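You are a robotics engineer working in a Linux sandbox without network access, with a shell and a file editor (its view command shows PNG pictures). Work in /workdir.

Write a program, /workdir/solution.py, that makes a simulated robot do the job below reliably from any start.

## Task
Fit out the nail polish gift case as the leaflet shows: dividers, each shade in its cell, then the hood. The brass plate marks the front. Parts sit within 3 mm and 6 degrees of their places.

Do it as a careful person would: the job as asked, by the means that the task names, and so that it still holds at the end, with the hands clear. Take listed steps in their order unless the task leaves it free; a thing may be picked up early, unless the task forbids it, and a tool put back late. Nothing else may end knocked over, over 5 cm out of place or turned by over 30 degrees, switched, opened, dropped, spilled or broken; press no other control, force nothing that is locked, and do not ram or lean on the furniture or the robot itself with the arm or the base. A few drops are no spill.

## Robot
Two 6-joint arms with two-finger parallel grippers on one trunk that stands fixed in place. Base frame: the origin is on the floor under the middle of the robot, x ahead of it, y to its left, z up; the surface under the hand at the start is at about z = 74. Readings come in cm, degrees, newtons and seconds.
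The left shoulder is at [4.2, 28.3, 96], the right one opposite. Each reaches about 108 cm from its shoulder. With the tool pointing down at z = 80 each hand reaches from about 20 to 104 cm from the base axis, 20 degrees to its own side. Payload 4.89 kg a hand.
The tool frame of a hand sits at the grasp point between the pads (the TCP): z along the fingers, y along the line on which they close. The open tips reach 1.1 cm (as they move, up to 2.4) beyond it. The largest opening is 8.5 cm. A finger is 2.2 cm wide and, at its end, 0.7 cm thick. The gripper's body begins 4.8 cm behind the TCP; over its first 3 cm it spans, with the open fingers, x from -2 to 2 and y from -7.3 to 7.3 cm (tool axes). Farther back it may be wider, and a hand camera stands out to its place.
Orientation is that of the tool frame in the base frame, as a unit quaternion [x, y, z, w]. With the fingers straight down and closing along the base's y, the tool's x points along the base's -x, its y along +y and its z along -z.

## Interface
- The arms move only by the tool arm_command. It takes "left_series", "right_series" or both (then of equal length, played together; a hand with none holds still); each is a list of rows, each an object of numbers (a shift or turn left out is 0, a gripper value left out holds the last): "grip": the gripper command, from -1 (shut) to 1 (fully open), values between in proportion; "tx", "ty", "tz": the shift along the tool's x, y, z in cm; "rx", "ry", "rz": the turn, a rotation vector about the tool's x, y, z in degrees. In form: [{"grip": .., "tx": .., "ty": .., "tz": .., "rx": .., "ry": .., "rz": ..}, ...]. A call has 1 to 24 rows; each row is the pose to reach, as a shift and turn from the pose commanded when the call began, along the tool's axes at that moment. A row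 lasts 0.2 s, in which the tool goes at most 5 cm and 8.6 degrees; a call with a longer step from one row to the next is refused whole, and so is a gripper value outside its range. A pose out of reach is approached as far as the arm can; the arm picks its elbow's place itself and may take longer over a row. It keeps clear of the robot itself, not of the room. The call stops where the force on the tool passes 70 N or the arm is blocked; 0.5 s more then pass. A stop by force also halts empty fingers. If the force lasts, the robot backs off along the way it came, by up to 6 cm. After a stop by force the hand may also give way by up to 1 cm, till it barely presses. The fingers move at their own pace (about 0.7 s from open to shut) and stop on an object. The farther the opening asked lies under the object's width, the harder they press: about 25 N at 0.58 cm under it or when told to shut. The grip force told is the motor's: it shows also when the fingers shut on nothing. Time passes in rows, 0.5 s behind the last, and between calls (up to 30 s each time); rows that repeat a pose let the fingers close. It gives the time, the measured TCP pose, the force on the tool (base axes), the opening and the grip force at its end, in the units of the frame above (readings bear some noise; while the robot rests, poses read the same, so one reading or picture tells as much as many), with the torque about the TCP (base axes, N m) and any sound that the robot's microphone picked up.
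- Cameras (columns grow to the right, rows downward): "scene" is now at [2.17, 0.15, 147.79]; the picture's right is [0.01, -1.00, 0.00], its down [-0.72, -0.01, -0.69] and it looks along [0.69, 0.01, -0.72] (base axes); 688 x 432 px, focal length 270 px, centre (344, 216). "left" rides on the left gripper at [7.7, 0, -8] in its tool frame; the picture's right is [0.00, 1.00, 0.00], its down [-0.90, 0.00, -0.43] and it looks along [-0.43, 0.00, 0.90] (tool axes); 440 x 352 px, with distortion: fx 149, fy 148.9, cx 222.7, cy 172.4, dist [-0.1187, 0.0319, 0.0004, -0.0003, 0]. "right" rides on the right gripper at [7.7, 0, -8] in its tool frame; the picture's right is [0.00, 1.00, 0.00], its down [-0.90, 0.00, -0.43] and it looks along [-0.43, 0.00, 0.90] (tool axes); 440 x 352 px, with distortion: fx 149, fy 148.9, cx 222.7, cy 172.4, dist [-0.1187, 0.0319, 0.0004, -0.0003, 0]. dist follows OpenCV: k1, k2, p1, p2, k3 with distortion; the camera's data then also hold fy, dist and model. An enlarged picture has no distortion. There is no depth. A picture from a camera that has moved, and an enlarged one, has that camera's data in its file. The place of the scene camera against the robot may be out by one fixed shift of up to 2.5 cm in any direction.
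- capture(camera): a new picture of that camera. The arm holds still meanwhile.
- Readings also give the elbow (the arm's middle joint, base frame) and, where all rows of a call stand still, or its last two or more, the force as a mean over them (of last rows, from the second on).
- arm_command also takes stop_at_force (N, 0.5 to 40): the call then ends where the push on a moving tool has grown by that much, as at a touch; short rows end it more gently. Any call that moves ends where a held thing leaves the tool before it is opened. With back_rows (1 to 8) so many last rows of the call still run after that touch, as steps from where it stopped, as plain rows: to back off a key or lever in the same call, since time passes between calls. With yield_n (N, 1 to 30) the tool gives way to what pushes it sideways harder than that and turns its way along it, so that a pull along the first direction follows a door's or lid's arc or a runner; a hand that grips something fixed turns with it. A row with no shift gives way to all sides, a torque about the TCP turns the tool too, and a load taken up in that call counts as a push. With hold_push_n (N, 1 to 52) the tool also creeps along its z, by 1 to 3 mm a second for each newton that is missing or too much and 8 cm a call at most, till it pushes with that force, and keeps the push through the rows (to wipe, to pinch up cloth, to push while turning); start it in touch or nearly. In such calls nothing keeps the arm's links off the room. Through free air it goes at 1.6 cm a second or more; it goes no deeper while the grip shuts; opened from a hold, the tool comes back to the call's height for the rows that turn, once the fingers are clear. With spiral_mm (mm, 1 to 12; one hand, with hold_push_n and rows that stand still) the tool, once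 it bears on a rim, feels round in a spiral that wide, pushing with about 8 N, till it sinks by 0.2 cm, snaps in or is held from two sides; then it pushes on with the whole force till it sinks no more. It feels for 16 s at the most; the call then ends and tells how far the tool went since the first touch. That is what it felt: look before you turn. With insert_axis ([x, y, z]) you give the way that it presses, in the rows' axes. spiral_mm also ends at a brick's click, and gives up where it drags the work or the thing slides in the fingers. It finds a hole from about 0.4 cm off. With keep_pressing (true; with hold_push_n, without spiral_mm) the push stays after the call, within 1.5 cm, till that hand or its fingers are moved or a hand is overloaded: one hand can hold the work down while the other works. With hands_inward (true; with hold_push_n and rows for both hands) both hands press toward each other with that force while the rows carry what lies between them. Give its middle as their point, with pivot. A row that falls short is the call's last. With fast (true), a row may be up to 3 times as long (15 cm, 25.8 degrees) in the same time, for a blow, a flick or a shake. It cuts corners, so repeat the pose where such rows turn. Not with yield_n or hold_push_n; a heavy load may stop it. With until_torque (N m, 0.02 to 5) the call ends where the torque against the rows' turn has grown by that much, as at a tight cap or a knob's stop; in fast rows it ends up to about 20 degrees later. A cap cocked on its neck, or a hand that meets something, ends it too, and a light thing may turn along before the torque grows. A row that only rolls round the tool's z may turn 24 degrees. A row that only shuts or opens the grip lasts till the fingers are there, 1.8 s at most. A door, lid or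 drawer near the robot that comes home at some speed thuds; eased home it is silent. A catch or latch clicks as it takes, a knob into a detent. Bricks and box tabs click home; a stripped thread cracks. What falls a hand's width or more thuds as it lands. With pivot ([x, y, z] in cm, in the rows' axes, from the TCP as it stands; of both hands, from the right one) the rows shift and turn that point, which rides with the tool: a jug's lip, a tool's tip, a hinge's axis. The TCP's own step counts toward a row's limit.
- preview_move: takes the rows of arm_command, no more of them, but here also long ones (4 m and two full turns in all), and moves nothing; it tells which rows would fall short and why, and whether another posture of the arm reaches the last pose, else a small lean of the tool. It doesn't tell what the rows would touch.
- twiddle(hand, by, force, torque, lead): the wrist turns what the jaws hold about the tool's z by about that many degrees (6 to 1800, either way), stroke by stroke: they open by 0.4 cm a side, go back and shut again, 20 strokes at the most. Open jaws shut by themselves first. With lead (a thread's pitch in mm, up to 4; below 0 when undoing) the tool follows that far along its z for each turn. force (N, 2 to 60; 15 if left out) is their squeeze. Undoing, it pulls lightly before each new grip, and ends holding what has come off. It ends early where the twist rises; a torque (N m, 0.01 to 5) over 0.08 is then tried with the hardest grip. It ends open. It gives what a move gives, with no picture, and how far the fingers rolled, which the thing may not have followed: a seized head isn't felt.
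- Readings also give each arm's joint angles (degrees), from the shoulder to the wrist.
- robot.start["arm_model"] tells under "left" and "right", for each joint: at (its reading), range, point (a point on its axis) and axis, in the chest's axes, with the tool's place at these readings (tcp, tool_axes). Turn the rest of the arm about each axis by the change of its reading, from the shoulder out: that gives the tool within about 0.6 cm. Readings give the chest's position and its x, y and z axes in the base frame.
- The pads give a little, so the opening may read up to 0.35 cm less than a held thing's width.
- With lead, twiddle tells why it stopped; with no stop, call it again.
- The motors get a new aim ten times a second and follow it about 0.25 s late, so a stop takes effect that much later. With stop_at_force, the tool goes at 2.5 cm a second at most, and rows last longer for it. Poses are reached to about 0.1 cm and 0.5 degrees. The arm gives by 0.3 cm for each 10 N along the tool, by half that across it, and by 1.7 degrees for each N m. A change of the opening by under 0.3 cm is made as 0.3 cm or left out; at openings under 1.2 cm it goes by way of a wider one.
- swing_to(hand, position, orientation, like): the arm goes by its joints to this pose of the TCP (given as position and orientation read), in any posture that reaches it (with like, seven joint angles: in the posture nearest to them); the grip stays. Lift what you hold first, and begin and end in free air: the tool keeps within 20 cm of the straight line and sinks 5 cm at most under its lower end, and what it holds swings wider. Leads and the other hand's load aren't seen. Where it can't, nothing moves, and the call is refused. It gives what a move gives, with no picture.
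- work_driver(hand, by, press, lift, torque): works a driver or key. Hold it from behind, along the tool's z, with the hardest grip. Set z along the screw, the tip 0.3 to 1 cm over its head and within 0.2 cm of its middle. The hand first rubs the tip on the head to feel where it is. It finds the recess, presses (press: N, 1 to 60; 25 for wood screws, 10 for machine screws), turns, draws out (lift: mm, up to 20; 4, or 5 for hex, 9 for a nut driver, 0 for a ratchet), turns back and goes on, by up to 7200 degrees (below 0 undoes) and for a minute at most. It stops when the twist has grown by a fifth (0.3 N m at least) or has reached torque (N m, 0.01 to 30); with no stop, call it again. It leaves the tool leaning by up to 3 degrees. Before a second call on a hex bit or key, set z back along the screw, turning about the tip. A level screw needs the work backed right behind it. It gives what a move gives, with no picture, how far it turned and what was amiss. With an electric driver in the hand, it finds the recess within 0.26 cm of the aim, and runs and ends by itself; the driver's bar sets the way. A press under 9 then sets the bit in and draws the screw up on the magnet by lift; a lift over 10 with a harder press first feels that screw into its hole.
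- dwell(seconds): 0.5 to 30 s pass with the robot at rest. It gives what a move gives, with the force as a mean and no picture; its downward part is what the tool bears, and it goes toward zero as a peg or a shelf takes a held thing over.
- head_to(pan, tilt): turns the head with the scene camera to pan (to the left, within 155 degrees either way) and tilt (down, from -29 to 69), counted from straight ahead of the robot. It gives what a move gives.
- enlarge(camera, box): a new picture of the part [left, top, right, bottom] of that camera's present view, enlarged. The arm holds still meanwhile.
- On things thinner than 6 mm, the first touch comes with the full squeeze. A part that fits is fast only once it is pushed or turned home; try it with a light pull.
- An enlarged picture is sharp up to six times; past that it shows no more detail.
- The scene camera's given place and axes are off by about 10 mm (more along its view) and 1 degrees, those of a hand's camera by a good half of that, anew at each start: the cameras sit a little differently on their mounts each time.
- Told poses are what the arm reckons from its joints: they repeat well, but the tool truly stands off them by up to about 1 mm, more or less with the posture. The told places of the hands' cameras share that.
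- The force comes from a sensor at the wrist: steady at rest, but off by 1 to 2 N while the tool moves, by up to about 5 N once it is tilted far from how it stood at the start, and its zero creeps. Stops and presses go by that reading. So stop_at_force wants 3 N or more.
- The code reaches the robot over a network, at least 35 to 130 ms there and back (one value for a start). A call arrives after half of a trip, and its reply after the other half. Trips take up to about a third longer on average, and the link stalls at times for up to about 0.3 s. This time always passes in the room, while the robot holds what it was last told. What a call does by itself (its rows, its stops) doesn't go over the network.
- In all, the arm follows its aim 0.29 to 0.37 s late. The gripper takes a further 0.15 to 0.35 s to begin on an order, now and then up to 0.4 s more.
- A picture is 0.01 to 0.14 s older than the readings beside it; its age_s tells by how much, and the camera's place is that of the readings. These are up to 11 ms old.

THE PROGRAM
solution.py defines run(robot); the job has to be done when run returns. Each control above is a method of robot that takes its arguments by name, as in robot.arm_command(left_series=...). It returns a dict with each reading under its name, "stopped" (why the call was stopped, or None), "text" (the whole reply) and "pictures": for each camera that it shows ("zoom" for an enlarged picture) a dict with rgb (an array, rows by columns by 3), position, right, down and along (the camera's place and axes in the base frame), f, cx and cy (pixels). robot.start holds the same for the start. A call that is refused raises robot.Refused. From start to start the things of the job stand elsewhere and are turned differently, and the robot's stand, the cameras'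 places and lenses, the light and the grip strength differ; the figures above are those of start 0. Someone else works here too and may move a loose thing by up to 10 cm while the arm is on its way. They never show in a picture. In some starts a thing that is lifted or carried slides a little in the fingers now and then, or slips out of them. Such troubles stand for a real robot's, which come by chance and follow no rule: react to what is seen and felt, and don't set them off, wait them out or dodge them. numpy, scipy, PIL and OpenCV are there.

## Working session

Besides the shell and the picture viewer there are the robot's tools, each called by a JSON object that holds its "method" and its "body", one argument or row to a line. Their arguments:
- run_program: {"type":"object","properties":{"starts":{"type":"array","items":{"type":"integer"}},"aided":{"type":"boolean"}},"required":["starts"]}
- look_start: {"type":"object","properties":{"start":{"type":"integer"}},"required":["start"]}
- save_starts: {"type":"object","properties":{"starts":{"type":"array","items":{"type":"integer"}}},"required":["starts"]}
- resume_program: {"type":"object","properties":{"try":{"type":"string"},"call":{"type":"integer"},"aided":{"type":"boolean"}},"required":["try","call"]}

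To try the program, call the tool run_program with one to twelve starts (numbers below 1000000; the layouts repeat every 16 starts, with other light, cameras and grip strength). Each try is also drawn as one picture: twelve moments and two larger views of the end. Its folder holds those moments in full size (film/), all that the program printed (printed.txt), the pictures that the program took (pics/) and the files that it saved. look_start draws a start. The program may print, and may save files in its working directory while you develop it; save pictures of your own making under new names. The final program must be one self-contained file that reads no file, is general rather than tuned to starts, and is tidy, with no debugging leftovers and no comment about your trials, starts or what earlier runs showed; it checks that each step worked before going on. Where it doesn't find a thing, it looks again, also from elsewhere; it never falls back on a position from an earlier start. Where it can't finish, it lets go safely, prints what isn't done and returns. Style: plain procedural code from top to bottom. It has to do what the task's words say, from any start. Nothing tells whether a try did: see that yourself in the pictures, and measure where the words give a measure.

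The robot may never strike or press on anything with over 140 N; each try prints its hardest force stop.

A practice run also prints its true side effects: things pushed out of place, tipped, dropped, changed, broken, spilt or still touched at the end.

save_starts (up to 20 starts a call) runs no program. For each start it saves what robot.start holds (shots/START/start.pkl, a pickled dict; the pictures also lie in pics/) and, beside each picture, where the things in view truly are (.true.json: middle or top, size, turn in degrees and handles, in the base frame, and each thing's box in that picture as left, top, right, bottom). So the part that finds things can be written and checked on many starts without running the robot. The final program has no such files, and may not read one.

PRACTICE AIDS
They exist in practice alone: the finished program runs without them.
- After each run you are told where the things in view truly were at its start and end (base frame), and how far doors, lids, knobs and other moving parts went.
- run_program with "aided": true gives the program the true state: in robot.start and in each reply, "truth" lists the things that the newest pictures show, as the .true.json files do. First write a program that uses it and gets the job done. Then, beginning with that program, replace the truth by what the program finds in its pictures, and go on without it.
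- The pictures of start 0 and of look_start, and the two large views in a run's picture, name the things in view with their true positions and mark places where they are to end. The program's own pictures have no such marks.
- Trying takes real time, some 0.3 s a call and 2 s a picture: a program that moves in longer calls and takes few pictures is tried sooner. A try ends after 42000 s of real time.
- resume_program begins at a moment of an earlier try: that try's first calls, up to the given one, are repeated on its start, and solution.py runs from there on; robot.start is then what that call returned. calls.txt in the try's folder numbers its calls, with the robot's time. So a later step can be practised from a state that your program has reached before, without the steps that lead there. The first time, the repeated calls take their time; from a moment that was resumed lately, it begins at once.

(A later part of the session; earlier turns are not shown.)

```bash
cd /workdir/dev; cat src/a_base.py src/c_motion.py
```

```text
"""Fit out the nail polish gift case: the dividers, each shade in its cell, then the hood.

Lengths are in cm and angles in degrees. A pose is a 4 x 4 matrix; a thing's own frame lies in the
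middle of its foot, with z up. The case's front, where the brass plate sits, faces along its -y.
"""
from itertools import product
from types import SimpleNamespace

import cv2
import numpy as np
from scipy.spatial.transform import Rotation

HANDS = ("right", "left")
UP = np.array([0.0, 0.0, 1.0])
job = SimpleNamespace()


class Setback(Exception):
    """A step did not work out; it may be tried again."""


# ------------------------------------------------------------------ geometry

def unit(v):
    return v / np.linalg.norm(v, axis=-1, keepdims=True)


def wrap(angle, period=360.0):
    return (angle + period / 2) % period - period / 2


def turn(rotvec):
    return cv2.Rodrigues(np.radians(np.asarray(rotvec, float)))[0]


def rotvec(R):
    return Rotation.from_matrix(R).as_rotvec(degrees=True)


def pose(p=(0, 0, 0), R=np.eye(3)):
    T = np.eye(4)
    T[:3, :3], T[:3, 3] = R, p
    return T


def upright(x, y, z, yaw=0.0):
    return pose((x, y, z), turn(yaw * UP))


def inverse(T):
    return pose(-T[:3, :3].T @ T[:3, 3], T[:3, :3].T)


def apply(T, points):
    return np.asarray(points) @ T[:3, :3].T + T[:3, 3]


def raised(T, dz):
    return pose((0, 0, dz)) @ T


def backed(T, distance):
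    return T @ pose((0, 0, -distance))


def yaw_of(T):
    return np.degrees(np.arctan2(-T[0, 1], T[1, 1]))


def bearing(direction):
    return np.degrees(np.arctan2(direction[1], direction[0]))


def distance_between(A, B):
    return np.linalg.norm(A[:3, 3] - B[:3, 3])


def angle_between(A, B):
    return np.degrees(np.arccos(np.clip((np.sum(A[:3, :3] * B[:3, :3]) - 1) / 2, -1, 1)))


def pointing_down(yaw, tilt=0.0):
    """A tool orientation with level closing line; a positive tilt lifts the camera's side."""
    return turn(yaw * UP) @ np.diag([-1.0, 1.0, -1.0]) @ turn([0, tilt, 0])


def grid(xs, ys, zs):
    return np.stack(np.meshgrid(xs, ys, zs, indexing="ij"), -1).reshape(-1, 3).astype(float)


def square(half, z):
    return np.array([[half, half, z], [-half, half, z], [-half, -half, z], [half, -half, z]])


def circle(radius, z, count=24):
    a = np.arange(count) * 2 * np.pi / count
    return np.c_[radius * np.cos(a), radius * np.sin(a), np.full(count, z)]


def rounded_square(half, radius, z):
    rim = circle(radius, z, 8)
    return np.vstack([rim + corner for corner in square(half - radius, 0)])


def solid(x0, x1, y0, y1, z0, z1, rounding=0.0):
    return [(x0 + x1) / 2, (y0 + y1) / 2, (z0 + z1) / 2,
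            abs(x1 - x0) / 2, abs(y1 - y0) / 2, abs(z1 - z0) / 2, rounding]


def gap(points, T, solids):
    """Distance of each point from the nearest of a thing's solids; below zero inside one."""
    d = np.abs(apply(inverse(T), points)[..., None, :] - solids[:, :3]) - solids[:, 3:6]
    dx, dy, dz = d[..., 0] + solids[:, 6], d[..., 1] + solids[:, 6], d[..., 2]
    flat = np.hypot(np.maximum(dx, 0), np.maximum(dy, 0)) + np.minimum(np.maximum(dx, dy), 0) - solids[:, 6]
    return (np.hypot(np.maximum(flat, 0), np.maximum(dz, 0)) + np.minimum(np.maximum(flat, dz), 0)).min(-1)


# ------------------------------------------------------------------ the parts

TABLE_MIDDLE, TABLE_REACH = np.array([79.0, -6.0]), np.array([40, 66])
CASE_FLOOR, CASE_LEDGE, CASE_RIM = 0.6, 2.2, 3.2
GROOVE, CELL, CAP_DISC = 1.82, 3.65, 0.61
RACK_FLOOR, RACK_SLOTS = 0.6, (-6, -2, 2, 6)
LEAFLET_LEAN = pose(R=turn([0, 30, 0]))
# The cells' shades, from the back row to the front one and from left to right.
SHADES = (("red", "orange", "yellow"), ("pink", "white", "green"), ("purple", "blue", "teal"))

# Hue and its tolerance, then the ranges of saturation and of brightness (the table's is 1).
PAINTS = {
    "red": (357, 11, 0.46, 2, 0.3, 9), "orange": (21, 9, 0.6, 2, 0.66, 9), "yellow": (49, 10, 0.42, 2, 0.6, 9),
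    "pink": (338, 13, 0.2, 0.6, 0.7, 9), "white": (0, 999, -1, 0.14, 1.06, 9), "green": (122, 22, 0.28, 2, 0.3, 9),
    "purple": (273, 18, 0.3, 2, 0.3, 9), "blue": (228, 16, 0.35, 2, 0.3, 9), "teal": (180, 18, 0.35, 2, 0.3, 9),
    "rose": (354, 14, 0.16, 0.55, 0.5, 9), "cream": (38, 14, 0.1, 0.36, 0.66, 9), "wood": (22, 14, 0.22, 0.8, 0.1, 0.95),
    "brass": (45, 13, 0.34, 2, 0.3, 9), "black": (0, 999, -1, 0.45, -1, 0.42), "grey": (0, 999, -1, 0.14, 0.55, 1.3),
    "paper": (0, 999, -1, 0.17, 1.15, 9), "veiled brass": (48, 12, 0.16, 2, 0.3, 9), "beech": (31, 9, 0.33, 0.62, 0.5, 9),
}

# Outside the case the glossy rim of a dark shade mirrors the table, so its colour ends inside its outline.
DARK_SHADES, RIM = ("red", "orange", "green", "purple", "blue", "teal"), 0.065

# Convex pieces that make up each outline, with their paint; None is the thing's own paint.
PIECES = {
    "case": [(np.vstack([square(6.46, 0), square(6.46, 2.2)]), None),
             (np.vstack([square(6.08, 1), square(6.08, 3.16)]), None)],
    "divider": [(np.vstack([grid([-5.5, 5.5], [-0.2, 0.2], [0.15, 2.85]),
                            grid([-5.43, 5.43], [-0.195, 0.195], [0.01, 2.99])]), None)],
    "bottle": [(np.vstack([rounded_square(1.35, 0.48, 0), rounded_square(1.5, 0.48, 0.18),
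                           rounded_square(1.5, 0.48, 3.29), rounded_square(1.24, 0.48, 3.74)]), None),
               (np.vstack([circle(0.777, 3.8), circle(0.73, 7.45)]), "black")],
    "hood": [(np.vstack([square(6.44, 0), square(6.44, 6.8)]), "glass"),
             (np.vstack([circle(1.2, 6.83), circle(1.2, 6.93)]), None),
             (np.vstack([circle(1.09, 7.1), circle(1.09, 8.7)]), None)],
    "leaflet": [(apply(LEAFLET_LEAN, grid([0], [-21.15, 21.15], [0.2, 30.4])), None)],
}
PIECES["knob"] = PIECES["hood"][1:]
PIECES["face"] = [(grid([-5.5, 5.5], [-0.2], [0, 3]), None)]

SOLIDS = {kind: np.array(solids) for kind, solids in {
    "case": [solid(-6.46, 6.46, -6.46, 6.46, 0, CASE_FLOOR),
             solid(-6.46, 6.46, 5.28, 6.2, 0, CASE_RIM), solid(-6.46, 6.46, -5.28, -6.2, 0, CASE_RIM),
             solid(5.28, 6.2, -6.46, 6.46, 0, CASE_RIM), solid(-5.28, -6.2, -6.46, 6.46, 0, CASE_RIM)],
    "divider": [solid(-5.5, 5.5, -0.2, 0.2, 0, 3)],
    "bottle": [solid(-1.5, 1.5, -1.5, 1.5, 0, 3.7, 0.48), solid(-0.78, 0.78, -0.78, 0.78, 3.7, 7.5, 0.78)],
    "hood": [solid(-6.44, 6.44, -6.44, 6.44, 0, 6.8), solid(-1.1, 1.1, -1.1, 1.1, 6.8, 8.8, 1.1)],
    "rack": [solid(-6, 6, -8.6, 8.6, -2, RACK_FLOOR)] + [solid(-4.8, 4.8, y - 0.75, y + 0.75, 0, 1.3) for y in RACK_SLOTS],
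    "leaflet": [solid(-1, 25, -22.5, 22.5, -2, 31.5)],
}.items()}

# Points at which a thing shows a paint (weight above zero) or does not (below zero).
PROBES = {
    "case": [(np.vstack([grid([-5.8, 5.8], np.linspace(-5.8, 5.8, 7), [1.2, 3.2]),
                         grid(np.linspace(-5.8, 5.8, 7), [-5.8, 5.8], [1.2, 3.2])]), None, 1.0),
             (np.vstack([grid([-7.8, 7.8], np.linspace(-6, 6, 4), [0, 3.2]),
                         grid(np.linspace(-6, 6, 4), [-7.8, 7.8], [0, 3.2])]), None, -0.8)],
    "divider": [(grid([-5, -3.8, -2.6, -1, 0, 1, 2.6, 3.8, 5], [0], [1.3, 2.1, 2.9]), None, 1.0),
                (grid([-6.3, 6.3], [0], [1.3, 2.9]), None, -0.6),
                (grid([-4, 0, 4], [-0.6, 0.6], [3.1]), None, -0.5)],
    "fallen divider": [(grid([-5, -3.5, -0.8, 0.8, 3.5, 5], [-1, 0, 1], [0.4]), None, 1.0),
                       (grid([-6.4, 6.4], [-1, 1], [0.4]), None, -0.6),
                       (grid([-4, 0, 4], [-2.3, 2.3], [0.4]), None, -0.4)],
    "bottle": [(np.vstack([grid([-1.15, 1.15], [0.3], [0.8, 1.9, 3]),
                           grid([-0.6, 0, 0.6], [1.1], [0.8, 1.9, 3])]), None, 1.0),
               (grid([-0.4, 0, 0.4], [0.6], [4.6, 5.6, 6.6]), "black", 0.8),
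               (grid([-2.6, 2.6], [0], [0.8, 1.9, 3]), None, -0.6)],
    "fallen bottle": [(grid([-1.2, -0.1, 1], [-0.9, 0, 0.9], [2.9]), None, 1.0),
                      (grid([3.4, 4.3, 5.2], [-0.3, 0.3], [1.8]), "black", 0.85),
                      (np.vstack([grid([-1, 1], [-3.2, 3.2], [1.5]), grid([-3.6], [-1, 1], [1.5])]), None, -0.6)],
    "hood": [(np.vstack([circle(0.75, 8.7, 6), circle(0.75, 7.4, 6)]), None, 1.0),
             (circle(2.6, 7.6, 12), "grey", 0.9), (grid([-0.3, 0.3], [-1.6, -2.4], [8.7]), "black", -0.8)],
    "leaflet": [(apply(LEAFLET_LEAN, np.vstack([grid([0], [-20.2, 20.2], np.linspace(1, 29, 8)),
                                                grid([0], np.linspace(-19, 19, 10), [1, 29.7])])), None, 1.0),
                (apply(LEAFLET_LEAN, np.vstack([grid([0], [-22.5, 22.5], np.linspace(1, 29, 8)),
                                                grid([0], np.linspace(-19, 19, 10), [-1.2, 31.8])])), None, -0.9)],
}


def add_thing(name, kind, paint, home=None):
    """A new record of a thing; its home is its place in the case as the leaflet shows it."""
    job.things[name] = SimpleNamespace(name=name, kind=kind, paint=paint, home=home, T=None, seat=None, hand=None, grip=None,
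                                       lying=False, astray=False, lodged=False, not_at=[], plan=None, failed=[], misses=0)
    return job.things[name]


def pose_of(thing):
    """Where a thing is: in a hand, in its seat in the case, or on its own; None if unknown."""
    if thing.hand:
        return tool(thing.hand) @ inverse(thing.grip)
    if thing.seat is not None:
        return job.case.T @ thing.seat
    return thing.T


def fallen(T):
    return bool(T[2, 2] < 0.7)


def middle_of(thing):
    return SOLIDS[thing.kind][-1, [2, 5]].sum() / 2 * UP


def long_axis(thing, T):
    return T[:3, 0 if thing.kind == "divider" else 2]


def obstacles(skip=()):
    """The pose and solids of every known thing that no hand holds."""
    found, skipped = [], [thing.name for thing in skip]
    for thing in job.things.values():
        if thing.name not in skipped and not thing.hand and pose_of(thing) is not None:
            T = pose_of(thing)
            found.append((T @ LEAFLET_LEAN if thing.kind == "leaflet" else T, SOLIDS[thing.kind]))
    return found


def held_by(hand):
    return next((thing for thing in job.things.values() if thing.hand == hand), None)


# ------------------------------------------------------------------ the robot's body

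OPEN_WIDTH = 8.5
LONGEST_SPAN = 80.9
ROLL_LIMIT = 166.0
CAMERA_PLACE = pose((7.6, 0, -8), turn([0, -25.6, 0]) @ turn([0, 0, 90]))


def call(control, **arguments):
    """Use one of the robot's controls and keep its readings."""
    try:
        reply = getattr(job.robot, control)(**arguments)
    except job.robot.Refused as refusal:
        raise Setback(f"{control} was refused: {refusal}") from refusal
    job.reading.update(reply)
    return reply


def tool(hand):
    reading = job.reading
    return pose(reading[hand + "_position"], Rotation.from_quat(reading[hand + "_orientation"]).as_matrix())


def other(hand):
    return HANDS[1 - HANDS.index(hand)]


def opening(hand):
    return job.reading[hand + "_width"]


def fingertip(width):
    """How far the fingertips reach beyond the TCP at this opening."""
    return 2.4 - 5.7 + np.sqrt(5.7 ** 2 - (width / 2 - 0.6) ** 2)


def hand_solids(width):
    """The hand as boxes in the tool frame; the first four are the ends of the fingers."""
    tip, y = fingertip(width), width / 2
    rows = [(1.1, y, y + 0.8, tip - 2.4, tip), (1.1, y, y + 1.35, tip - 4.0, tip - 2.4),
            (1.9, y + 0.2, y + 2.7, tip - 5.8, tip - 4.0), (2.0, y, 5.2 + y / 2, -8.0, tip - 5.8)]
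    boxes = [solid(-x, x, side * y0, side * y1, z0, z1) for x, y0, y1, z0, z1 in rows for side in (1, -1)]
    return np.array(boxes + [solid(-2, 2, -3, 3, -8, -4.8), solid(-3.2, 3.2, -6.8, 6.8, -11, -6.6),
                             solid(-4.2, 4.2, -4.2, 4.2, -19, -11), solid(3, 10.8, -2.4, 2.4, -12.5, -7.0)])


def hand_skin(width):
    """Points on the hand's surface, and the room that each should keep from other things."""
    width = round(width, 1)
    if width not in job.skins:
        points, room = [], []
        for i, box in enumerate(hand_solids(width)):
            spacing = 0.6 if i < 4 else 1.4
            inner = grid(*[np.linspace(-1, 1, int(2 * half / spacing) + 2) for half in box[3:6]])
            inner = inner[np.abs(inner).max(1) > 0.999]
            points.append(box[:3] + inner * box[3:6])
            room.append(np.full(len(inner), 0.15 if i < 4 else 0.6))
        job.skins[width] = np.vstack(points), np.concatenate(room)
    return job.skins[width]


def arm_shape(hand, T):
    """The distance from shoulder to wrist, the arm's heading, the wrist's roll and the wrist's joints."""
    side = 1 if hand == "right" else -1
    x, z = T[:3, 0], T[:3, 2]
    centre = T[:3, 3] - 24.2 * z
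    reach = centre - job.shoulder[hand]
    heading = np.arctan2(reach[1], reach[0]) - side * np.arcsin(min(1.0, 13.4 / np.hypot(*reach[:2])))
    across = np.array([-np.sin(heading), np.cos(heading), 0.0])
    out = unit(np.cross(z, across))
    joints = np.array([centre, centre - 10 * out, centre - 10 * out - side * 13.4 * across])
    roll = np.arctan2(np.cross(out, x) @ z, -out @ x)
    return np.linalg.norm(joints[2] - job.shoulder[hand]), np.degrees(heading), np.degrees(roll), joints


def reachable(hand, T):
    span, _, roll, _ = arm_shape(hand, T)
    return 30 < span < LONGEST_SPAN and abs(roll) < ROLL_LIMIT


def clearance(hand, T, width, others):
    """The room to spare between hand and wrist at this pose, and the table and the other things."""
    skin, room = hand_skin(width)
    points = np.vstack([apply(T, skin), arm_shape(hand, T)[3]])
    room = np.r_[room, 8.0, 8.0, 8.0]
    least = (points[:, 2] - job.table - room).min()
    for place, solids in others:
        size = np.linalg.norm(np.abs(solids[:, :3]) + solids[:, 3:6], axis=1).max()
        near = np.linalg.norm(points - place[:3, 3], axis=1) - room < size + 2
        if near.any():
            least = min(least, (gap(points[near], place, solids) - room[near]).min())
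    return least


# ------------------------------------------------------------------ moving

SAFE_HEIGHT, SLIDE = 9.8, 1.8


def command(hand, rows, **options):
    return call("arm_command", **{hand + "_series": rows}, **options)["stopped"]


def follow(hand, poses, **options):
    """Send a hand through these poses; gives the reason if it was stopped."""
    origin = tool(hand)
    for first in range(0, len(poses), 21):
        rows = []
        for T in poses[first:first + 21]:
            step = inverse(origin) @ T
            rows.append(dict(zip(("tx", "ty", "tz", "rx", "ry", "rz"), map(float, np.r_[step[:3, 3], rotvec(step[:3, :3])]))))
        stopped = command(hand, rows, **options)
        if stopped:
            return stopped
        origin = T
    return None


def unwound_yaw(hand, T):
    """The tool's yaw, counted so that turning from one such yaw to another stays in the wrist's range."""
    _, heading, roll, _ = arm_shape(hand, T)
    return heading + roll + wrap(yaw_of(T) - heading - roll)


def between(hand, A, B, shares):
    yaw_a, yaw_b = unwound_yaw(hand, A), unwound_yaw(hand, B)
    lean = turn(-yaw_a * UP) @ A[:3, :3]
    change = rotvec(lean.T @ turn(-yaw_b * UP) @ B[:3, :3])
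    return [pose(A[:3, 3] + s * (B[:3, 3] - A[:3, 3]), turn((yaw_a + s * (yaw_b - yaw_a)) * UP) @ lean @ turn(s * change))
            for s in shares]


def paced(hand, path, stride):
    """Rows along a path of poses that start and end gently and keep within a row's limits."""
    effort = [max(distance_between(A, B) / stride,
                  (abs(unwound_yaw(hand, B) - unwound_yaw(hand, A)) if angle_between(A, B) > 90 else angle_between(A, B)) / 7.5,
                  1e-3) for A, B in zip(path, path[1:])]
    total = np.r_[0, np.cumsum(effort)]
    count = int(total[-1] + 2.5) if total[-1] > 0.5 else 1
    speed = np.minimum(np.minimum(np.arange(1, count + 1), np.arange(count, 0, -1)) / 2.5, 1)
    rows = []
    for mark in np.cumsum(speed) / speed.sum() * total[-1]:
        i = min(np.searchsorted(total, mark, side="right") - 1, len(effort) - 1)
        rows += between(hand, path[i], path[i + 1], [(mark - total[i]) / effort[i]])
    return rows


def move(hand, *path, stride=3.5):
    """Go straight through these poses, in free air."""
    stopped = follow(hand, paced(hand, [tool(hand), *path], stride))
    if stopped:
        raise Setback(f"the {hand} hand was stopped: {stopped}")


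def feel(hand, T, force, stride):
    """Go slowly to T; tells whether a touch, or the loss of the load, stopped the hand on its way."""
    start = tool(hand)
    count = int(max(distance_between(start, T) / stride, angle_between(start, T) / 4)) + 1
    return bool(follow(hand, between(hand, start, T, np.arange(1, count + 1) / count) + [T], stop_at_force=force))


def lower(hand, T, stride=0.5):
    """Go down to T where nothing should be in the way, and draw back if something is."""
    start = tool(hand)
    if feel(hand, T, 6, stride):
        move(hand, start, stride=1.5)
        raise Setback("the hand met something on its way down")


def settle(hand, T, foot, play):
    """Repeat small moves until the load's foot, given in the tool frame, lies as it would with the tool at T."""
    goal = T @ foot
    for _ in range(10):
        now = tool(hand)
        off = inverse(goal) @ now @ foot
        if angle_between(now, T) > 0.5 or abs(yaw_of(off)) > play[2]:
            follow(hand, [nudged(T, goal, [0, 0, 0, 0, 0, 2.0]), T, T])
        elif np.any(np.abs(off[:2, 3]) > play[:2]):
            there = pose(goal[:3, 3] - (now @ foot)[:3, 3]) @ now
            follow(hand, [nudged(there, goal, [0.25, 0.25, 0.1, 0, 0, 0]), there, there])
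        else:
            return


def set_opening(hand, width):
    if abs(opening(hand) - width) > 0.25:
        command(hand, [{"grip": float(np.clip(2 * width / OPEN_WIDTH - 1, -1, 1))}])


def headroom(hand, T):
    """How far the hand at pose T, with its load, is above the height at which it clears all parts."""
    lowest = apply(T, hand_skin(opening(hand))[0])[:, 2].min()
    load = held_by(hand)
    if load:
        lowest = min(lowest, corners(load, T @ inverse(load.grip))[:, 2].min() - SLIDE)
    top = job.table + SAFE_HEIGHT
    for part in job.parts:
        if part.astray and pose_of(part) is None:
            top = max(top, job.table + SAFE_HEIGHT + (9.8 if part is job.hood else 3.0))
        elif (part is job.hood or part.lodged) and not part.hand and pose_of(part) is not None:
            top = max(top, corners(part)[:, 2].max() + 1.1)
    return lowest - top


def aloft(hand, T):
    """The nearest pose to T that is above all parts, within reach and clear of the leaflet."""
    T = raised(T, max(0.0, -headroom(hand, T)))
    leaflet = obstacles(skip=[thing for thing in job.things.values() if thing is not job.leaflet])
    for _ in range(40):
        span, heading, _, _ = arm_shape(hand, T)
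        if span < LONGEST_SPAN + 0.1 and clearance(hand, T, opening(hand), leaflet) > 0:
            break
        T = pose(turn(heading * UP) @ [-0.7, 0, 0]) @ T
    return T


def travel(hand, T):
    """Carry the hand over everything to the pose above T; the other hand makes way first."""
    if not job.parked[other(hand)]:
        park(other(hand))
    job.parked[hand] = False
    cross(hand, T)


def cross(hand, T):
    here = tool(hand)
    clear = raised(here, np.clip(-headroom(hand, here), 0, 3))
    start, end = aloft(hand, clear), aloft(hand, T)
    turning = abs(unwound_yaw(hand, end) - unwound_yaw(hand, start))
    count = int(max(distance_between(start, end) / 5, turning / 15, angle_between(start, end) / 15)) + 1
    move(hand, clear, start, *[aloft(hand, P) for P in between(hand, start, end, np.arange(1, count + 1) / count)])


def park(hand):
    """Take the hand out to its own side, clear of the work and of the head camera's view."""
    side = -1 if hand == "right" else 1
    cross(hand, pose((42, 54 * side, job.table + 26), pointing_down(40 * side)))
    job.parked[hand] = True


def viewpoints(hand, target, distances, steepness=0.55):
    """Reachable poses above the parts from which the hand's camera sees the target clear of the fingers."""
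    leaflet = [(job.leaflet.T @ LEAFLET_LEAN, SOLIDS["leaflet"])]
    poses = []
    for yaw in range(-180, 180, 20):
        for tilt in (-25, 0, 20, 40):
            R = pointing_down(yaw, tilt)
            for along, aside in ((22, 0), (5, 0), (15, 22), (15, -22)):
                ray = R @ unit(np.array([-np.tan(np.radians(along)), np.tan(np.radians(aside)), 1]))
                for distance in distances:
                    T = pose(target - distance * ray - R @ CAMERA_PLACE[:3, 3], R)
                    if (ray[2] < -steepness and reachable(hand, T) and headroom(hand, T) > 0
                            and clearance(hand, T, opening(hand), leaflet) > 0.5):
                        poses.append(T)
    return poses
```

```bash
cd /workdir/dev; cat src/b_vision.py
```

```text
# ------------------------------------------------------------------ pictures

def eye(view):
    return view.told @ job.mount[view.camera]


def project(view, points, camera_pose=None):
    """Pixel places and depths of points."""
    q = apply(inverse(eye(view) if camera_pose is None else camera_pose), points)
    depth = np.maximum(q[..., 2], 0.1)
    x, y = q[..., 0] / depth, q[..., 1] / depth
    k1, k2, p1, p2, k3 = view.dist
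    r2 = x * x + y * y
    bend = 1 + r2 * (k1 + r2 * (k2 + r2 * k3))
    flat = np.stack([x * bend + 2 * p1 * x * y + p2 * (r2 + 2 * x * x),
                     y * bend + 2 * p2 * x * y + p1 * (r2 + 2 * y * y)], -1)
    return flat * view.focal + view.centre, depth


def on_plane(view, pixels, z):
    """The points at height z that these pixels show."""
    flat = (np.asarray(pixels, float) - view.centre) / view.focal
    flat = cv2.undistortPoints(flat.reshape(-1, 1, 2), np.eye(3), view.dist).reshape(-1, 2)
    camera = eye(view)
    rays = np.c_[flat, np.ones(len(flat))] @ camera[:3, :3].T
    return camera[:3, 3] + rays * ((z - camera[2, 3]) / np.minimum(rays[:, 2:], -1e-3))


def in_picture(view, pixels, margin=0):
    return np.all((pixels > margin) & (pixels < view.size - 1 - margin), axis=-1)


def sample(image, pixels):
    flat = np.clip(pixels, -9, 9999).reshape(-1, 2).astype(np.float32)
    padded = np.vstack([flat, np.zeros((-len(flat) % 1024, 2), np.float32)]).reshape(-1, 1024, 2)
    values = cv2.remap(image, padded, None, cv2.INTER_LINEAR)
    return values.reshape(-1, *image.shape[2:])[:len(flat)].reshape(pixels.shape[:-1] + image.shape[2:])


def lens(picture, camera):
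    axes = Rotation.from_matrix(np.c_[picture["right"], picture["down"], picture["along"]]).as_matrix()
    return SimpleNamespace(
        camera=camera, told=pose(picture["position"], axes), size=np.array(picture["rgb"].shape[1::-1]),
        focal=np.array([picture["f"], picture.get("fy", picture["f"])], float),
        centre=np.array([picture["cx"], picture["cy"]]) - 0.5, dist=np.array(picture.get("dist", np.zeros(5)), float))


def make_view(picture, camera):
    """A picture with its camera's data, its colours scaled so that the table is a grey of brightness 1."""
    view = lens(picture, camera)
    rgb = cv2.GaussianBlur(picture["rgb"].astype(np.float32), (0, 0), 0.7)
    pixels = grid(np.arange(4, view.size[0] - 2, 8), np.arange(4, view.size[1] - 2, 8), [0])[:, :2]
    spots, colours = on_plane(view, pixels, job.table), sample(rgb, pixels)
    plain = (np.ptp(colours, axis=1) < 0.24 * colours.max(1)) & (colours.max(1) > 75)
    tabletop = plain & (spots[:, 0] > 40) & (spots[:, 0] < 100) & (np.abs(spots[:, 1]) < 60)
    chosen = tabletop if tabletop.sum() > 40 else plain
    view.rgb = rgb / (np.median(colours[chosen], axis=0) if chosen.any() else 150)
    view.hsv = cv2.cvtColor(view.rgb, cv2.COLOR_RGB2HSV)
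    view.maps = {}
    view.tool = tool(camera) if camera in HANDS else None
    view.width = opening(camera) if camera in HANDS else None
    view.beside_fingers = np.ones(rgb.shape[:2], np.uint8)
    for box in hand_solids(view.width)[:6] if camera in HANDS else ():
        pixels = project(view, apply(view.tool, box[:3] + box[3:6] * grid((-1, 1), (-1, 1), (-1, 1))))[0]
        cv2.fillConvexPoly(view.beside_fingers, cv2.convexHull(pixels.astype(np.int32)), 0)
    return view


def wide_view(camera):
    return make_view(call("capture", camera=camera)["pictures"][camera], camera)


def close_view(camera, points, margin):
    """An enlarged picture of these points with a margin round them."""
    present = SimpleNamespace(**vars(job.lens[camera]))
    if camera in HANDS:
        present.told = tool(camera) @ CAMERA_PLACE
    pixels, depth = project(present, points)
    middle = (pixels.min(0) + pixels.max(0)) / 2
    half = np.maximum(np.ptp(pixels, axis=0) / 2 + margin * present.focal / depth.mean(), present.size / 12)
    low = np.clip(middle - half, 0, present.size * 5 / 6)
    high = np.clip(middle + half, present.size / 6, present.size)
    reply = call("enlarge", camera=camera, box=[int(round(v)) for v in (*low, *high)])
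    return make_view(reply["pictures"]["zoom"], camera)


def corners(thing, T=None):
    return apply(pose_of(thing) if T is None else T, np.vstack([piece for piece, _ in PIECES[thing.kind]]))


def likeness(view, paint):
    """For each pixel, from 0 to 1, how well it matches a paint."""
    if paint not in view.maps:
        hue, spread, s0, s1, v0, v1 = PAINTS[paint]
        h, s, v = np.moveaxis(view.hsv, -1, 0)
        margins = [(spread - np.abs(wrap(h - hue))) / 6, (s - s0) / 0.1, (s1 - s) / 0.1, (v - v0) / 0.14, (v1 - v) / 0.14]
        match = np.prod([np.clip(0.5 + m, 0, 1) for m in margins], axis=0)
        view.maps[paint] = (match * view.beside_fingers if paint == "black" else match).astype(np.float32)
    return view.maps[paint]


def hidden(view, points, thing):
    """Which points the hand or another thing hides from this camera."""
    camera = eye(view)[:3, 3]
    rays = points[:, None] + unit(camera - points)[:, None] * np.arange(0.35, 11, 0.4)[:, None]
    blockers = obstacles(skip=(thing, job.hood, job.leaflet, job.rack))
    covered = np.zeros(len(points), bool)
    if view.tool is not None:
        load = held_by(view.camera)
        if load and load is not thing and load is not job.hood:
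            blockers.append((view.tool @ inverse(load.grip), SOLIDS[load.kind]))
        near = camera + unit(points - camera)[:, None] * np.arange(4, 15, 0.5)[:, None]
        ahead = np.arange(4, 15, 0.5) < np.linalg.norm(points - camera, axis=1)[:, None]
        covered |= ((gap(near, view.tool, hand_solids(view.width)[:-1]) < 0.08) & ahead).any(1)
    low, high = rays.min((0, 1)) - 12, rays.max((0, 1)) + 12
    for place, solids in blockers:
        if np.all((place[:3, 3] > low) & (place[:3, 3] < high)):
            covered |= (gap(rays, place, solids) < 0.1).any(1)
    return covered


# ------------------------------------------------------------------ finding things

# How things may rest: the spacing of the spots and the yaws to try, and the thing's pose on such a spot.
# Yaw None faces the camera.
STANCES = {
    "case": (1.0, range(0, 90, 8), pose()), "divider": (0.25, range(0, 180, 4), pose()),
    "bottle": (0.4, (None,), pose()), "hood": (0.4, (None,), pose()), "leaflet": (1.0, range(-24, 25, 4), pose()),
    "fallen bottle": (0.4, range(0, 360, 12), pose((-1.87, 0, 1.5), turn([0, 90, 0]) @ turn([0, 0, 180]))),
    "fallen divider": (0.35, range(0, 180, 5), pose((0, -1.5, 0.2), turn([-90, 0, 0]))),
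}

# The height of a fallen part's middle, its roll and its pitch: first flat on the table, then propped up.
RESTS = {"bottle": [(1.5, 0, 0), (1.92, 45, 0), (2.1, 0, 10), (2.6, 0, 20), (3.1, 0, 30), (3.0, 45, 20)],
         "divider": [(0.2, 0, 0), (0.5, 10, 0), (0.5, -10, 0), (1.25, 20, 0), (1.25, -20, 0), (1.0, 0, 0), (1.5, 0, 0)]}


def scan(view, stance, paint, spots, yaw):
    """How much the picture looks as if a thing of this paint rested on each spot."""
    toward = eye(view)[:3, 3] - spots
    a = np.arctan2(-toward[:, :1], toward[:, 1:2]) if yaw is None else np.full((1, 1), np.radians(yaw))
    score = np.ones(len(spots))
    for points, own_paint, weight in PROBES[stance]:
        x, y, z = points.T
        offsets = np.stack([np.cos(a) * x - np.sin(a) * y, np.sin(a) * x + np.cos(a) * y, 0 * a + z], -1)
        match = sample(likeness(view, own_paint or paint), project(view, spots[:, None] + offsets)[0]).mean(1)
        score *= 1 - abs(weight) * (1 - match if weight > 0 else match)
    return score


def best_spot(view, thing, stance, spots):
    """The best score and pose of a thing among the spots that are in the picture."""
    _, yaws, rest = STANCES[stance]
    middles = spots + PROBES[stance][0][0][:, 2].mean() * UP
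    pixels = project(view, middles)[0]
    keep = in_picture(view, pixels)
    if len(yaws) > 20 and keep.any():
        keep &= sample(likeness(view, thing.paint), pixels) > 0.2
    if thing.kind == "divider" and keep.any():
        keep[keep] = ~hidden(view, middles[keep], thing)
    spots = spots[keep]
    if not len(spots):
        return 0.0, None
    table = np.array([scan(view, stance, thing.paint, spots, yaw) for yaw in yaws])
    scores = table.max(0)
    i = scores.argmax()
    top = (scores >= 0.95 * scores[i]) & (np.linalg.norm(spots - spots[i], axis=1) < 1.6)
    return scores[i], upright(*spots[top].mean(0), yaws[table[:, i].argmax()] or 0.0) @ rest


def inner_edges(kind, camera):
    """Edges within a thing's outline: their ends, a step toward the side that shows the paint, and the paint."""
    if kind == "bottle":
        disc = circle(CAP_DISC, 7.46, 12) if camera[2] > 9 else []
        return [(a, b, -0.2 * a * [1, 1, 0], "disc") for a, b in zip(disc, np.roll(disc, 1, 0))]
    edges = []
    for quarter in range(4):
        side = upright(0, 0, 0, 90 * quarter)
        outward = side[:3, 0]
        if kind == "case" and np.linalg.norm(camera) < 50:
            for y in (-CELL, 0, CELL):
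                edges.append((*apply(side, [[5.3, y - 1.3, 3.15], [5.3, y + 1.3, 3.15]]), 0.2 * outward, "brink"))
                edges.append((*apply(side, [[5.58, y - 1.3, 3.17], [5.58, y + 1.3, 3.17]]), 0.2 * outward, "seam"))
            if 0 < unit(camera - 6.46 * outward) @ outward < 0.1:
                edges.append((*apply(side, [[6.46, -6.2, 2.2], [6.46, 6.2, 2.2]]), -0.2 * outward, "own"))
        if kind == "hood" and camera @ outward < 4.5:
            edges.append((*apply(side, [[6.16, -6, 6.3], [6.16, 6, 6.3]]), -0.2 * UP, "glass"))
            edges.append((*apply(side, [[6.16, -6, 0], [6.16, 6, 0]]), 0.2 * UP, "glass"))
    return edges


def mirrors(camera, a, b):
    """Whether an edge bounds a wall of the case that is seen at so flat an angle that it mirrors the table."""
    walls = [axis for axis in (0, 1) if a[axis] == b[axis] and min(a[2], b[2]) < 2]
    return any(0 < unit(camera - (a + b) / 2)[axis] * np.sign(a[axis]) < 0.07 for axis in walls)


def outline(view, thing, T):
    """Points along the thing's visible edges: their places in its frame, outward normals and paints."""
    pieces, camera = PIECES[thing.kind], apply(inverse(T), eye(view)[:3, 3])
    shapes = [project(view, apply(T, vertices))[0].astype(np.float32) for vertices, _ in pieces]
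    hulls = [cv2.convexHull(shape, returnPoints=False)[:, 0] for shape in shapes]
    edges = [(v[i], v[j], 0.1 * (v.mean(0) - (v[i] + v[j]) / 2), paint or thing.paint, k)
             for k, (v, paint) in enumerate(pieces) for i, j in zip(hulls[k], np.roll(hulls[k], -1))
             if not (thing.kind == "case" and mirrors(camera, v[i], v[j]))]
    edges += [(*edge, -1) for edge in inner_edges(thing.kind, camera)]
    first, last, inward, paints, piece = map(np.array, zip(*edges))
    along = project(view, apply(T, last))[0] - project(view, apply(T, first))[0]
    length = np.minimum(np.linalg.norm(along, axis=1), 1500) + 1e-6
    if thing.kind in ("divider", "face"):
        # Only a lying divider's ends show how it is rolled, so they count for more.
        length *= np.where(fallen(T) & (np.abs(last - first)[:, 0] < 1), 4, 1.33)
    marks = np.arange(1.5, length.sum(), 4.0)
    which = np.searchsorted(np.cumsum(length), marks)
    points = last[which] + ((np.cumsum(length)[which] - marks) / length[which])[:, None] * (first - last)[which]
    pixels = project(view, apply(T, points))[0]
    normals = unit(along[which] @ [[0, -1], [1, 0]])
    normals *= np.sign(np.sum(normals * (pixels - project(view, apply(T, points + inward[which]))[0]), axis=1))[:, None]
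    keep = in_picture(view, pixels, 5)
    for k, (_, paint) in enumerate(pieces):
        if paint != "glass":
            covered = [cv2.pointPolygonTest(shapes[k][hulls[k]], tuple(pixel), True) > -0.5 for pixel in pixels]
            keep &= ~np.array(covered, bool) | (piece[which] == k) | ((piece[which] < 0) & (thing.kind != "hood"))
    if keep.any():
        keep[keep] = ~hidden(view, apply(T, points[keep]), thing)
    return points[keep], normals[keep], paints[which][keep]


def crisp(view, thing, T, points):
    """Which outline points are sharp; a dark bottle's wall, seen at a flat angle, fades into the table."""
    slant = unit(apply(inverse(T), eye(view)[:3, 3]) - points)[:, :2] * np.sign(points[:, :2])
    fading = ((np.abs(points[:, :2]) > 1.2) & (slant > 0) & (slant < 0.5)).any(1)
    return ~fading | (thing.paint not in DARK_SHADES)


def edge_scores(view, thing, paint, lines, rgb):
    """Along lines across an edge: how sharply the picture changes, and how well that suits the edge's paint."""
    light = rgb.mean(2)
    strength = np.linalg.norm(rgb[:, 7:-5] - rgb[:, 5:-7], axis=2)
    if paint == "glass":
        strength = np.maximum(light[:, 7:-5] - light[:, 5:-7], 0)
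        return strength, 3 * np.minimum(strength, np.clip(light[:, 10:-2] - light[:, 2:-10], 0, 0.06))
    match = sample(likeness(view, paint if paint in PAINTS else thing.paint), lines)
    inside, outside = np.maximum(match[:, :-12], match[:, 3:-9]), match[:, 12:]
    if paint == "seam":
        strength = np.maximum(np.minimum(light[:, 2:-10], light[:, 10:-2]) - light[:, 6:-6], 0)
        return strength, 1.5 * strength * inside
    if paint == "brink":
        outside = outside * np.clip(4 * light[:, 12:] / (light[:, :-12] + 0.01) - 2.8, 0, 1)
    if paint == "disc":
        inside = outside = np.clip(4 * rgb[:, 10:-2].max(2) / (rgb[:, 2:-10].max(2) + 0.01) - 2, 0, 1)
        inside = 1 - inside
    return strength, strength * (0.1 + inside) * (1.1 - outside)


def edge_marks(view, thing, T, window):
    """Look across the expected outline, up to `window` cm each way, for the edges in the picture."""
    points, normals, paints = outline(view, thing, T)
    if len(points) < 12:
        return None
    pixels, depth = project(view, apply(T, points))
    rim = RIM * (thing.paint in DARK_SHADES and thing.seat is None)
    reach = np.ceil(max((window + rim) * view.focal[0] / depth.mean(), 2.0))
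    steps = np.arange(-reach - 3, reach + 3.1, 0.5)
    lines = pixels[:, None] + steps[:, None] * normals[:, None]
    tangents = (normals @ [[0, 1], [-1, 0]])[:, None]
    rgb = np.mean([sample(view.rgb, lines + side * tangents) for side in (-2, 0, 2)], axis=0)
    strength, score = np.zeros((2, len(points), len(steps) - 12), np.float32)
    for paint in set(paints):
        rows = paints == paint
        strength[rows], score[rows] = edge_scores(view, thing, paint, lines[rows], rgb[rows])
    rows, last = np.arange(len(points)), score.shape[1] - 2
    k = np.clip((score * (1 - 0.5 * (steps[6:-6] / reach) ** 2)).argmax(1), 1, last)
    for _ in range(3):
        k = np.clip(k + (strength[rows, k + 1] > strength[rows, k]) - (strength[rows, k - 1] > strength[rows, k]), 1, last)
    before, peak, after = strength[rows, k - 1], strength[rows, k], strength[rows, k + 1]
    k = k + np.clip(0.5 * (before - after) / np.minimum(before - 2 * peak + after, -1e-9), -1, 1)
    scale = depth / view.focal[0]
    shift = k / 2 - reach + rim * (paints == thing.paint) / scale
    found = score.max(1) > 0.018
    if found.sum() < 10:
        return None
    return SimpleNamespace(view=view, points=points[found], normals=normals[found], expected=len(points),
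                           pixels=(pixels + shift[:, None] * normals)[found], scale=scale[found],
                           votes=np.clip((score[found] - 0.015) / 0.07, 0, 1), column=k[found],
                           crisp=crisp(view, thing, T, points[found]))


def misfit(marks, T, mount=None):
    """How far, in cm, the thing's outline at pose T lies from each edge mark."""
    camera = None if mount is None else marks.view.told @ mount
    return np.sum((project(marks.view, apply(T, marks.points), camera)[0] - marks.pixels) * marks.normals, 1) * marks.scale


def support(marks, T, mount=None):
    """The share of the outline that has an edge right on it."""
    return np.sum(np.abs(misfit(marks, T, mount)) < np.maximum(0.04, 0.8 * marks.scale)) / marks.expected


def slopes(errors, x):
    r = errors(x)
    return r, np.stack([(errors(x + 1e-3 * e) - r) / 1e-3 for e in np.eye(len(x))], 1)


def solve(errors, x, spread, tolerance, trust):
    """Robust least squares; x is drawn toward zero as a guess with this spread."""
    for _ in range(4):
        r, J = slopes(errors, x)
        weight = trust / len(r) / (1 + (r / tolerance) ** 2) ** 1.5
        x = x - np.linalg.solve(J.T @ (weight[:, None] * J) + np.diag(1 / spread ** 2), J.T @ (weight * r) + x / spread ** 2)
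    return x


def vote(marks, errors, x, spread, window):
    """Among many changes of x, ever closer round the best ones, the one that lays the outline on most edges."""
    r, J = slopes(errors, x)
    scatter = np.minimum(spread, 0.5 * window / (np.percentile(np.abs(J), 90, axis=0) + 1e-6))
    chance = np.random.default_rng(0)
    best = np.zeros((1, 6))
    for level in (1.0, 0.4, 0.2, 0.1, 0.05):
        trials = np.vstack([best, chance.choice(best, 700) + chance.normal(size=(700, 6)) * scatter * level])
        pooled = cv2.dilate(marks.votes, np.ones((1, 2 * int(0.5 * level * window / marks.scale.mean()) + 1), np.uint8))
        columns = np.clip(marks.column + 2 * (r + trials @ J.T) / marks.scale + 0.5, 0, pooled.shape[1] - 1).astype(int)
        total = pooled[np.arange(len(r)), columns].mean(1) - 0.004 * np.sum(((x + trials) / spread) ** 2, axis=1)
        best = trials[np.argsort(-total)[:40]]
    return x + best[0]


def nudged(T, frame, x):
    """T after a shift and a turn given in another frame."""
    return frame @ pose(x[:3], turn(x[3:6])) @ inverse(frame) @ T


STANDING = np.array([2, 2, 0.03, 0.05, 0.05, 20])
LEANING = np.array([2, 2, 0.05, 2, 1.5, 20])
KNOB = SimpleNamespace(name="hood", kind="knob", paint="brass")


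def shows_paint(view, thing, T):
    """Whether a divider's paint shows along its top; by its outline alone it is just like a rib of the rack."""
    points = apply(T, grid(np.linspace(-5, 5, 11), [0], [1.5 if fallen(T) else 2.95]))
    pixels = project(view, points)[0]
    pixels = pixels[in_picture(view, pixels) & ~hidden(view, points, thing)]
    return not len(pixels) or sample(likeness(view, thing.paint), pixels).mean() > 0.25


def refine(view, thing, T, window, spread=STANDING, frame=None):
    """Fit the thing's outline to the picture, beginning near T; gives the outline's support and the pose."""
    frame = pose(T[:3, 3]) if frame is None else frame
    x, spread = np.zeros(6), np.asarray(spread, float)
    for width in (window, 0.45 * window, 0.11, 0.08):
        marks = edge_marks(view, thing, nudged(T, frame, x), width)
        if marks is None:
            return 0.0, T

        def errors(x):
            return misfit(marks, nudged(T, frame, x))

        if width > 0.11:
            x = vote(marks, errors, x, spread, width)
        else:
            x = solve(lambda x: errors(x) * marks.crisp, x, spread, 0.3 * width, 6e4)
    T = nudged(T, frame, x)
    return support(marks, T) * (thing.kind != "divider" or shows_paint(view, thing, T)), T


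def best_fit(fits):
    return max(fits, key=lambda fit: fit[0])


def refine_any_yaw(view, thing, T, window, spread=STANDING):
    """As refine, for a square thing whose yaw is not known."""
    if thing.kind == "hood":
        T = refine(view, KNOB, T, window, spread * [1, 1, 1, 1, 1, 1e-3])[1]
        return best_fit(refine(view, thing, T @ upright(0, 0, 0, yaw), 0.7, np.minimum(spread, [0.1, 0.1, 9, 9, 9, 20]),
                               pose(T[:3, 3])) for yaw in range(0, 90, 9))
    return best_fit(refine(view, thing, T @ upright(0, 0, 0, yaw), window, spread) for yaw in (0, 30, 60))


# ------------------------------------------------------------------ finding a dropped hood

KNOB_MIDDLE = 7.8 * UP
BOX_EDGES = [(i, i // 4 * 4 + (i + 1) % 4) for i in range(8)] + [(i, i + 4) for i in range(4)]


def line_maps(view):
    """For twelve directions, how plainly each pixel lies on a straight edge, however faint."""
    dy, dx = np.gradient(np.log(cv2.GaussianBlur(view.rgb.mean(2), (0, 0), 0.8) + 0.1))
    maps = []
    for c, s, _ in circle(1, 0)[:12]:
        end = np.round([7 * c, 7 * s]).astype(int)
        stroke = cv2.line(np.zeros((15, 15), np.float32), (7 + end).tolist(), (7 - end).tolist(), 1)
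        across, along = (cv2.filter2D(g, -1, stroke / stroke.sum()) for g in (c * dy - s * dx, abs(c * dx + s * dy)))
        maps.append(np.clip((abs(across) - 2 * along) / 0.005, 0, 1))
    return maps


def tumbled(view, maps, ray):
    """Of all poses of the hood with its knob on this ray, the one that lays its edges on most lines."""
    camera, chance = eye(view)[:3, 3], np.random.default_rng(0)
    R, lift = Rotation.random(16000, chance), 8 * chance.uniform(size=16000) ** 5
    for tolerance in (0.6, 0.4, 0.25, 0.15, 0.1, 0.1):
        arms = (PIECES["hood"][0][0] - KNOB_MIDDLE) @ R.as_matrix().transpose(0, 2, 1)
        depth = (job.table + abs(lift) - arms[..., 2].min(1) - camera[2]) / ray[2]
        knobs = camera + depth[:, None] * ray
        ends = (knobs[:, None] + arms)[:, BOX_EDGES]
        pixels = project(view, ends[:, :, :1] + np.linspace(0.06, 0.94, 8)[:, None] * np.diff(ends, axis=2))[0]
        run = pixels[:, :, -1:] - pixels[:, :, :1]
        direction = np.round(np.degrees(np.arctan2(run[..., 1], run[..., 0])) / 15).astype(int) % 12
        size = 2 * int(tolerance * view.focal[0] / max(np.median(depth), 10)) + 1
        near = [cv2.dilate(lines, np.ones((size, size), np.uint8)) for lines in maps]
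        near = np.array([cv2.blur(lines, (size, size)) - cv2.blur(lines, (5 * size + 20,) * 2) for lines in near])
        x, y = np.moveaxis(np.clip(pixels + 0.5, 0, view.size - 1).astype(int), -1, 0)
        best = np.argsort(-(near[direction, y, x] * in_picture(view, pixels)).mean((1, 2)))[:200]
        picks = np.r_[best, chance.choice(best, 3000)]
        jitter = np.vstack([np.zeros((200, 4)), chance.normal(size=(3000, 4)) * tolerance])
        R, lift = Rotation.from_rotvec(6 * jitter[:, :3], degrees=True) * R[picks], lift[picks] + jitter[:, 3]
    return pose(knobs[best[0]], R[0].as_matrix()) @ pose(-KNOB_MIDDLE)


def knob_rays(view):
    """The camera's rays to the few patches on the table that look most like the hood's knob."""
    camera, match = eye(view)[:3, 3], likeness(view, "veiled brass")
    radius = view.focal[0] / max(np.linalg.norm(on_plane(view, [view.size / 2], job.table + 6) - camera), 12)
    patch = cv2.GaussianBlur(match, (0, 0), 0.7 * radius) - cv2.GaussianBlur(match, (0, 0), 2 * radius)
    peaks = np.argwhere((patch == cv2.dilate(patch, np.ones((int(3 * radius) + 3,) * 2, np.uint8))) & (patch > 0.12))
    if not len(peaks):
        return []
    spots = on_plane(view, peaks[np.argsort(-patch[tuple(peaks.T)]), ::-1], job.table + 4)
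    return unit(spots[np.all(abs(spots[:, :2] - TABLE_MIDDLE) < TABLE_REACH, axis=1)][:4] - camera)


def borne(T):
    """Whether the hood at this pose touches the table or a thing, and cuts into none."""
    box = grid(np.linspace(-6.4, 6.4, 17), np.linspace(-6.4, 6.4, 17), np.linspace(0, 6.8, 9))
    skin = apply(T, np.vstack([box[(abs(box[:, :2]).max(1) > 6.3) | (box[:, 2] > 6.7)], circle(1.1, 8.8)]))
    gaps = [gap(skin, place, solids).min() for place, solids in obstacles(skip=[job.hood])]
    return abs(min(skin[:, 2].min() - job.table, *gaps)) < 0.7


def stands_on_table(T):
    return T[2, 2] > 0.999 and abs(T[2, 3] - job.table) < 0.5


def fit_hood(view, *guesses):
    """The support and pose of the hood, however it has come to rest."""
    maps = line_maps(view)
    fits = [refine(view, job.hood, T, 0.4, [0.5, 0.5, 0.5, 3, 3, 3], T @ pose(middle_of(job.hood)))
            for T in [*guesses, *(tumbled(view, maps, ray) for ray in knob_rays(view))]]
    share, T = best_fit([(0.0, np.eye(4))] + [fit for fit in fits if fit[0] > 0.45 and borne(fit[1])])
    if stands_on_table(T):
        T = refine(view, job.hood, upright(*apply(T, KNOB_MIDDLE)[:2], job.table, yaw_of(T)), 0.4)[1]
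    return share, T


# ------------------------------------------------------------------ finding a part that has lodged somewhere

# How far a part may turn about each of its axes for each cm that its outline moves.
TUMBLE = {"divider": (60, 15, 15), "bottle": (25, 25, 50)}


def entries(origins, rays, solids):
    """How far along each ray it enters each of these solids; infinite where it misses."""
    depths = []
    for box in solids:
        half = box[3:6] - [0.2 * box[6], 0.2 * box[6], 0]
        middles = [(box[k] - origins[..., k]) / rays[..., k] for k in range(3)]
        spans = [half[k] / abs(rays[..., k]) for k in range(3)]
        first, last = np.max(np.subtract(middles, spans), axis=0), np.min(np.add(middles, spans), axis=0)
        depths.append(np.where((first < last) & (first > 0), first, np.inf))
    return np.array(depths)


def clues(view, thing):
    """Rays through a picture: how far each runs free, and how much its colour speaks for each solid of the thing."""
    pixels = grid(np.arange(2, view.size[0] - 2, 4), np.arange(2, view.size[1] - 2, 4), [0])[:, :2]
    camera = eye(view)[:3, 3]
    reach = on_plane(view, pixels, job.table) - camera
    rays, free, usual = unit(reach), np.linalg.norm(reach, axis=1), sample(likeness(view, "grey"), pixels)
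    backdrop = [(T, solids, (known.paint, "black" if known.kind == "bottle" else known.paint))
                for known in job.things.values() if known is not job.hood
                for T, solids in obstacles(skip=[thing] + [rest for rest in job.things.values() if rest is not known])]
    for T, solids, paints in backdrop + [(view.tool, hand_solids(view.width)[:-1], ("paper", "paper"))]:
        for k, depth in enumerate(entries(apply(inverse(T), camera), rays @ T[:3, :3], solids)):
            paint, nearer = paints[min(k, 1)], depth < free
            usual = np.where(nearer, np.nan if paint == "paper" else sample(likeness(view, paint), pixels), usual)
            free = np.minimum(free, depth)
    matches = np.array([sample(likeness(view, paint), pixels) for paint in (thing.paint, "black")])
    area = (4 * (free - 1) / view.focal[0]) ** 2 * (rays @ eye(view)[:3, 2]) ** 3
    return SimpleNamespace(camera=camera, rays=rays, free=free,
                           gains=np.nan_to_num(matches - np.maximum(usual, 0.2 * (1 - matches))) * area)


def explained(clue, thing, places, turns, chosen):
    """For each pose of the thing, the area in one picture that speaks for it less the area that speaks against it."""
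    origins = ((clue.camera - places)[:, None] @ turns).astype(np.float32)
    depths = entries(origins, (clue.rays[chosen] @ turns).astype(np.float32), SOLIDS[thing.kind].astype(np.float32))
    nearest = depths.min(0)
    gains = np.where(depths[0] == nearest, *clue.gains[:, chosen])
    return np.sum(gains * (nearest < clue.free[chosen] + 0.2), axis=1)


def fit_lodged(views, thing):
    """The pose, however tilted, in which a part explains most of its paint in these pictures, and that area in each."""
    chance, body, all_clues = np.random.default_rng(0), SOLIDS[thing.kind][0], [clues(view, thing) for view in views]
    guesses = []
    for clue in all_clues:
        odds = np.maximum(clue.gains[0], 1e-9) ** 2
        rays = clue.rays[chance.choice(len(odds), 1500, p=odds / odds.sum())]
        guesses.append(clue.camera + rays * (job.table + chance.uniform(0, 7, (1500, 1)) - clue.camera[2]) / rays[:, 2:])
    R = Rotation.random(1500 * len(views), chance)
    centres = np.vstack(guesses) + R.apply(body[3:6] * chance.uniform(-0.7, 0.7, (len(R), 3)))
    for scatter in (1.2, 1.0, 0.7, 0.5, 0.35, 0.25, 0.15, 0.1, 0.05, 0.05):
        places, areas = centres - R.apply(body[:3]), []
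        for clue in all_clues:
            aside = np.linalg.norm(np.cross(clue.rays[:, None], centres[::len(R) // 20] - clue.camera), axis=2).min(1)
            near = np.flatnonzero(aside < 7)
            chosen = chance.permutation(near)[:int(400 + 60 / scatter)]
            areas.append(explained(clue, thing, places, R.as_matrix(), chosen) * len(near) / max(len(chosen), 1))
        # A thing at rest mostly has one level edge.
        askew = np.minimum(np.abs(R.as_matrix()[:, 2]).min(1), 0.25)
        best = np.argsort(20 * askew - np.sum(areas, axis=0))[:int(20 + 100 * scatter)]
        T, picks = pose(places[best[0]], R[best[0]].as_matrix()), np.r_[best, chance.choice(best, 900)]
        jitter = scatter * chance.normal(size=(len(picks), 6)) * chance.uniform(size=(len(picks), 1))
        jitter[:len(best)] = 0
        centres, R = centres[picks] + jitter[:, :3], R[picks] * Rotation.from_rotvec(jitter[:, 3:] * TUMBLE[thing.kind], True)
    return T, np.array(areas)[:, best[0]]
```

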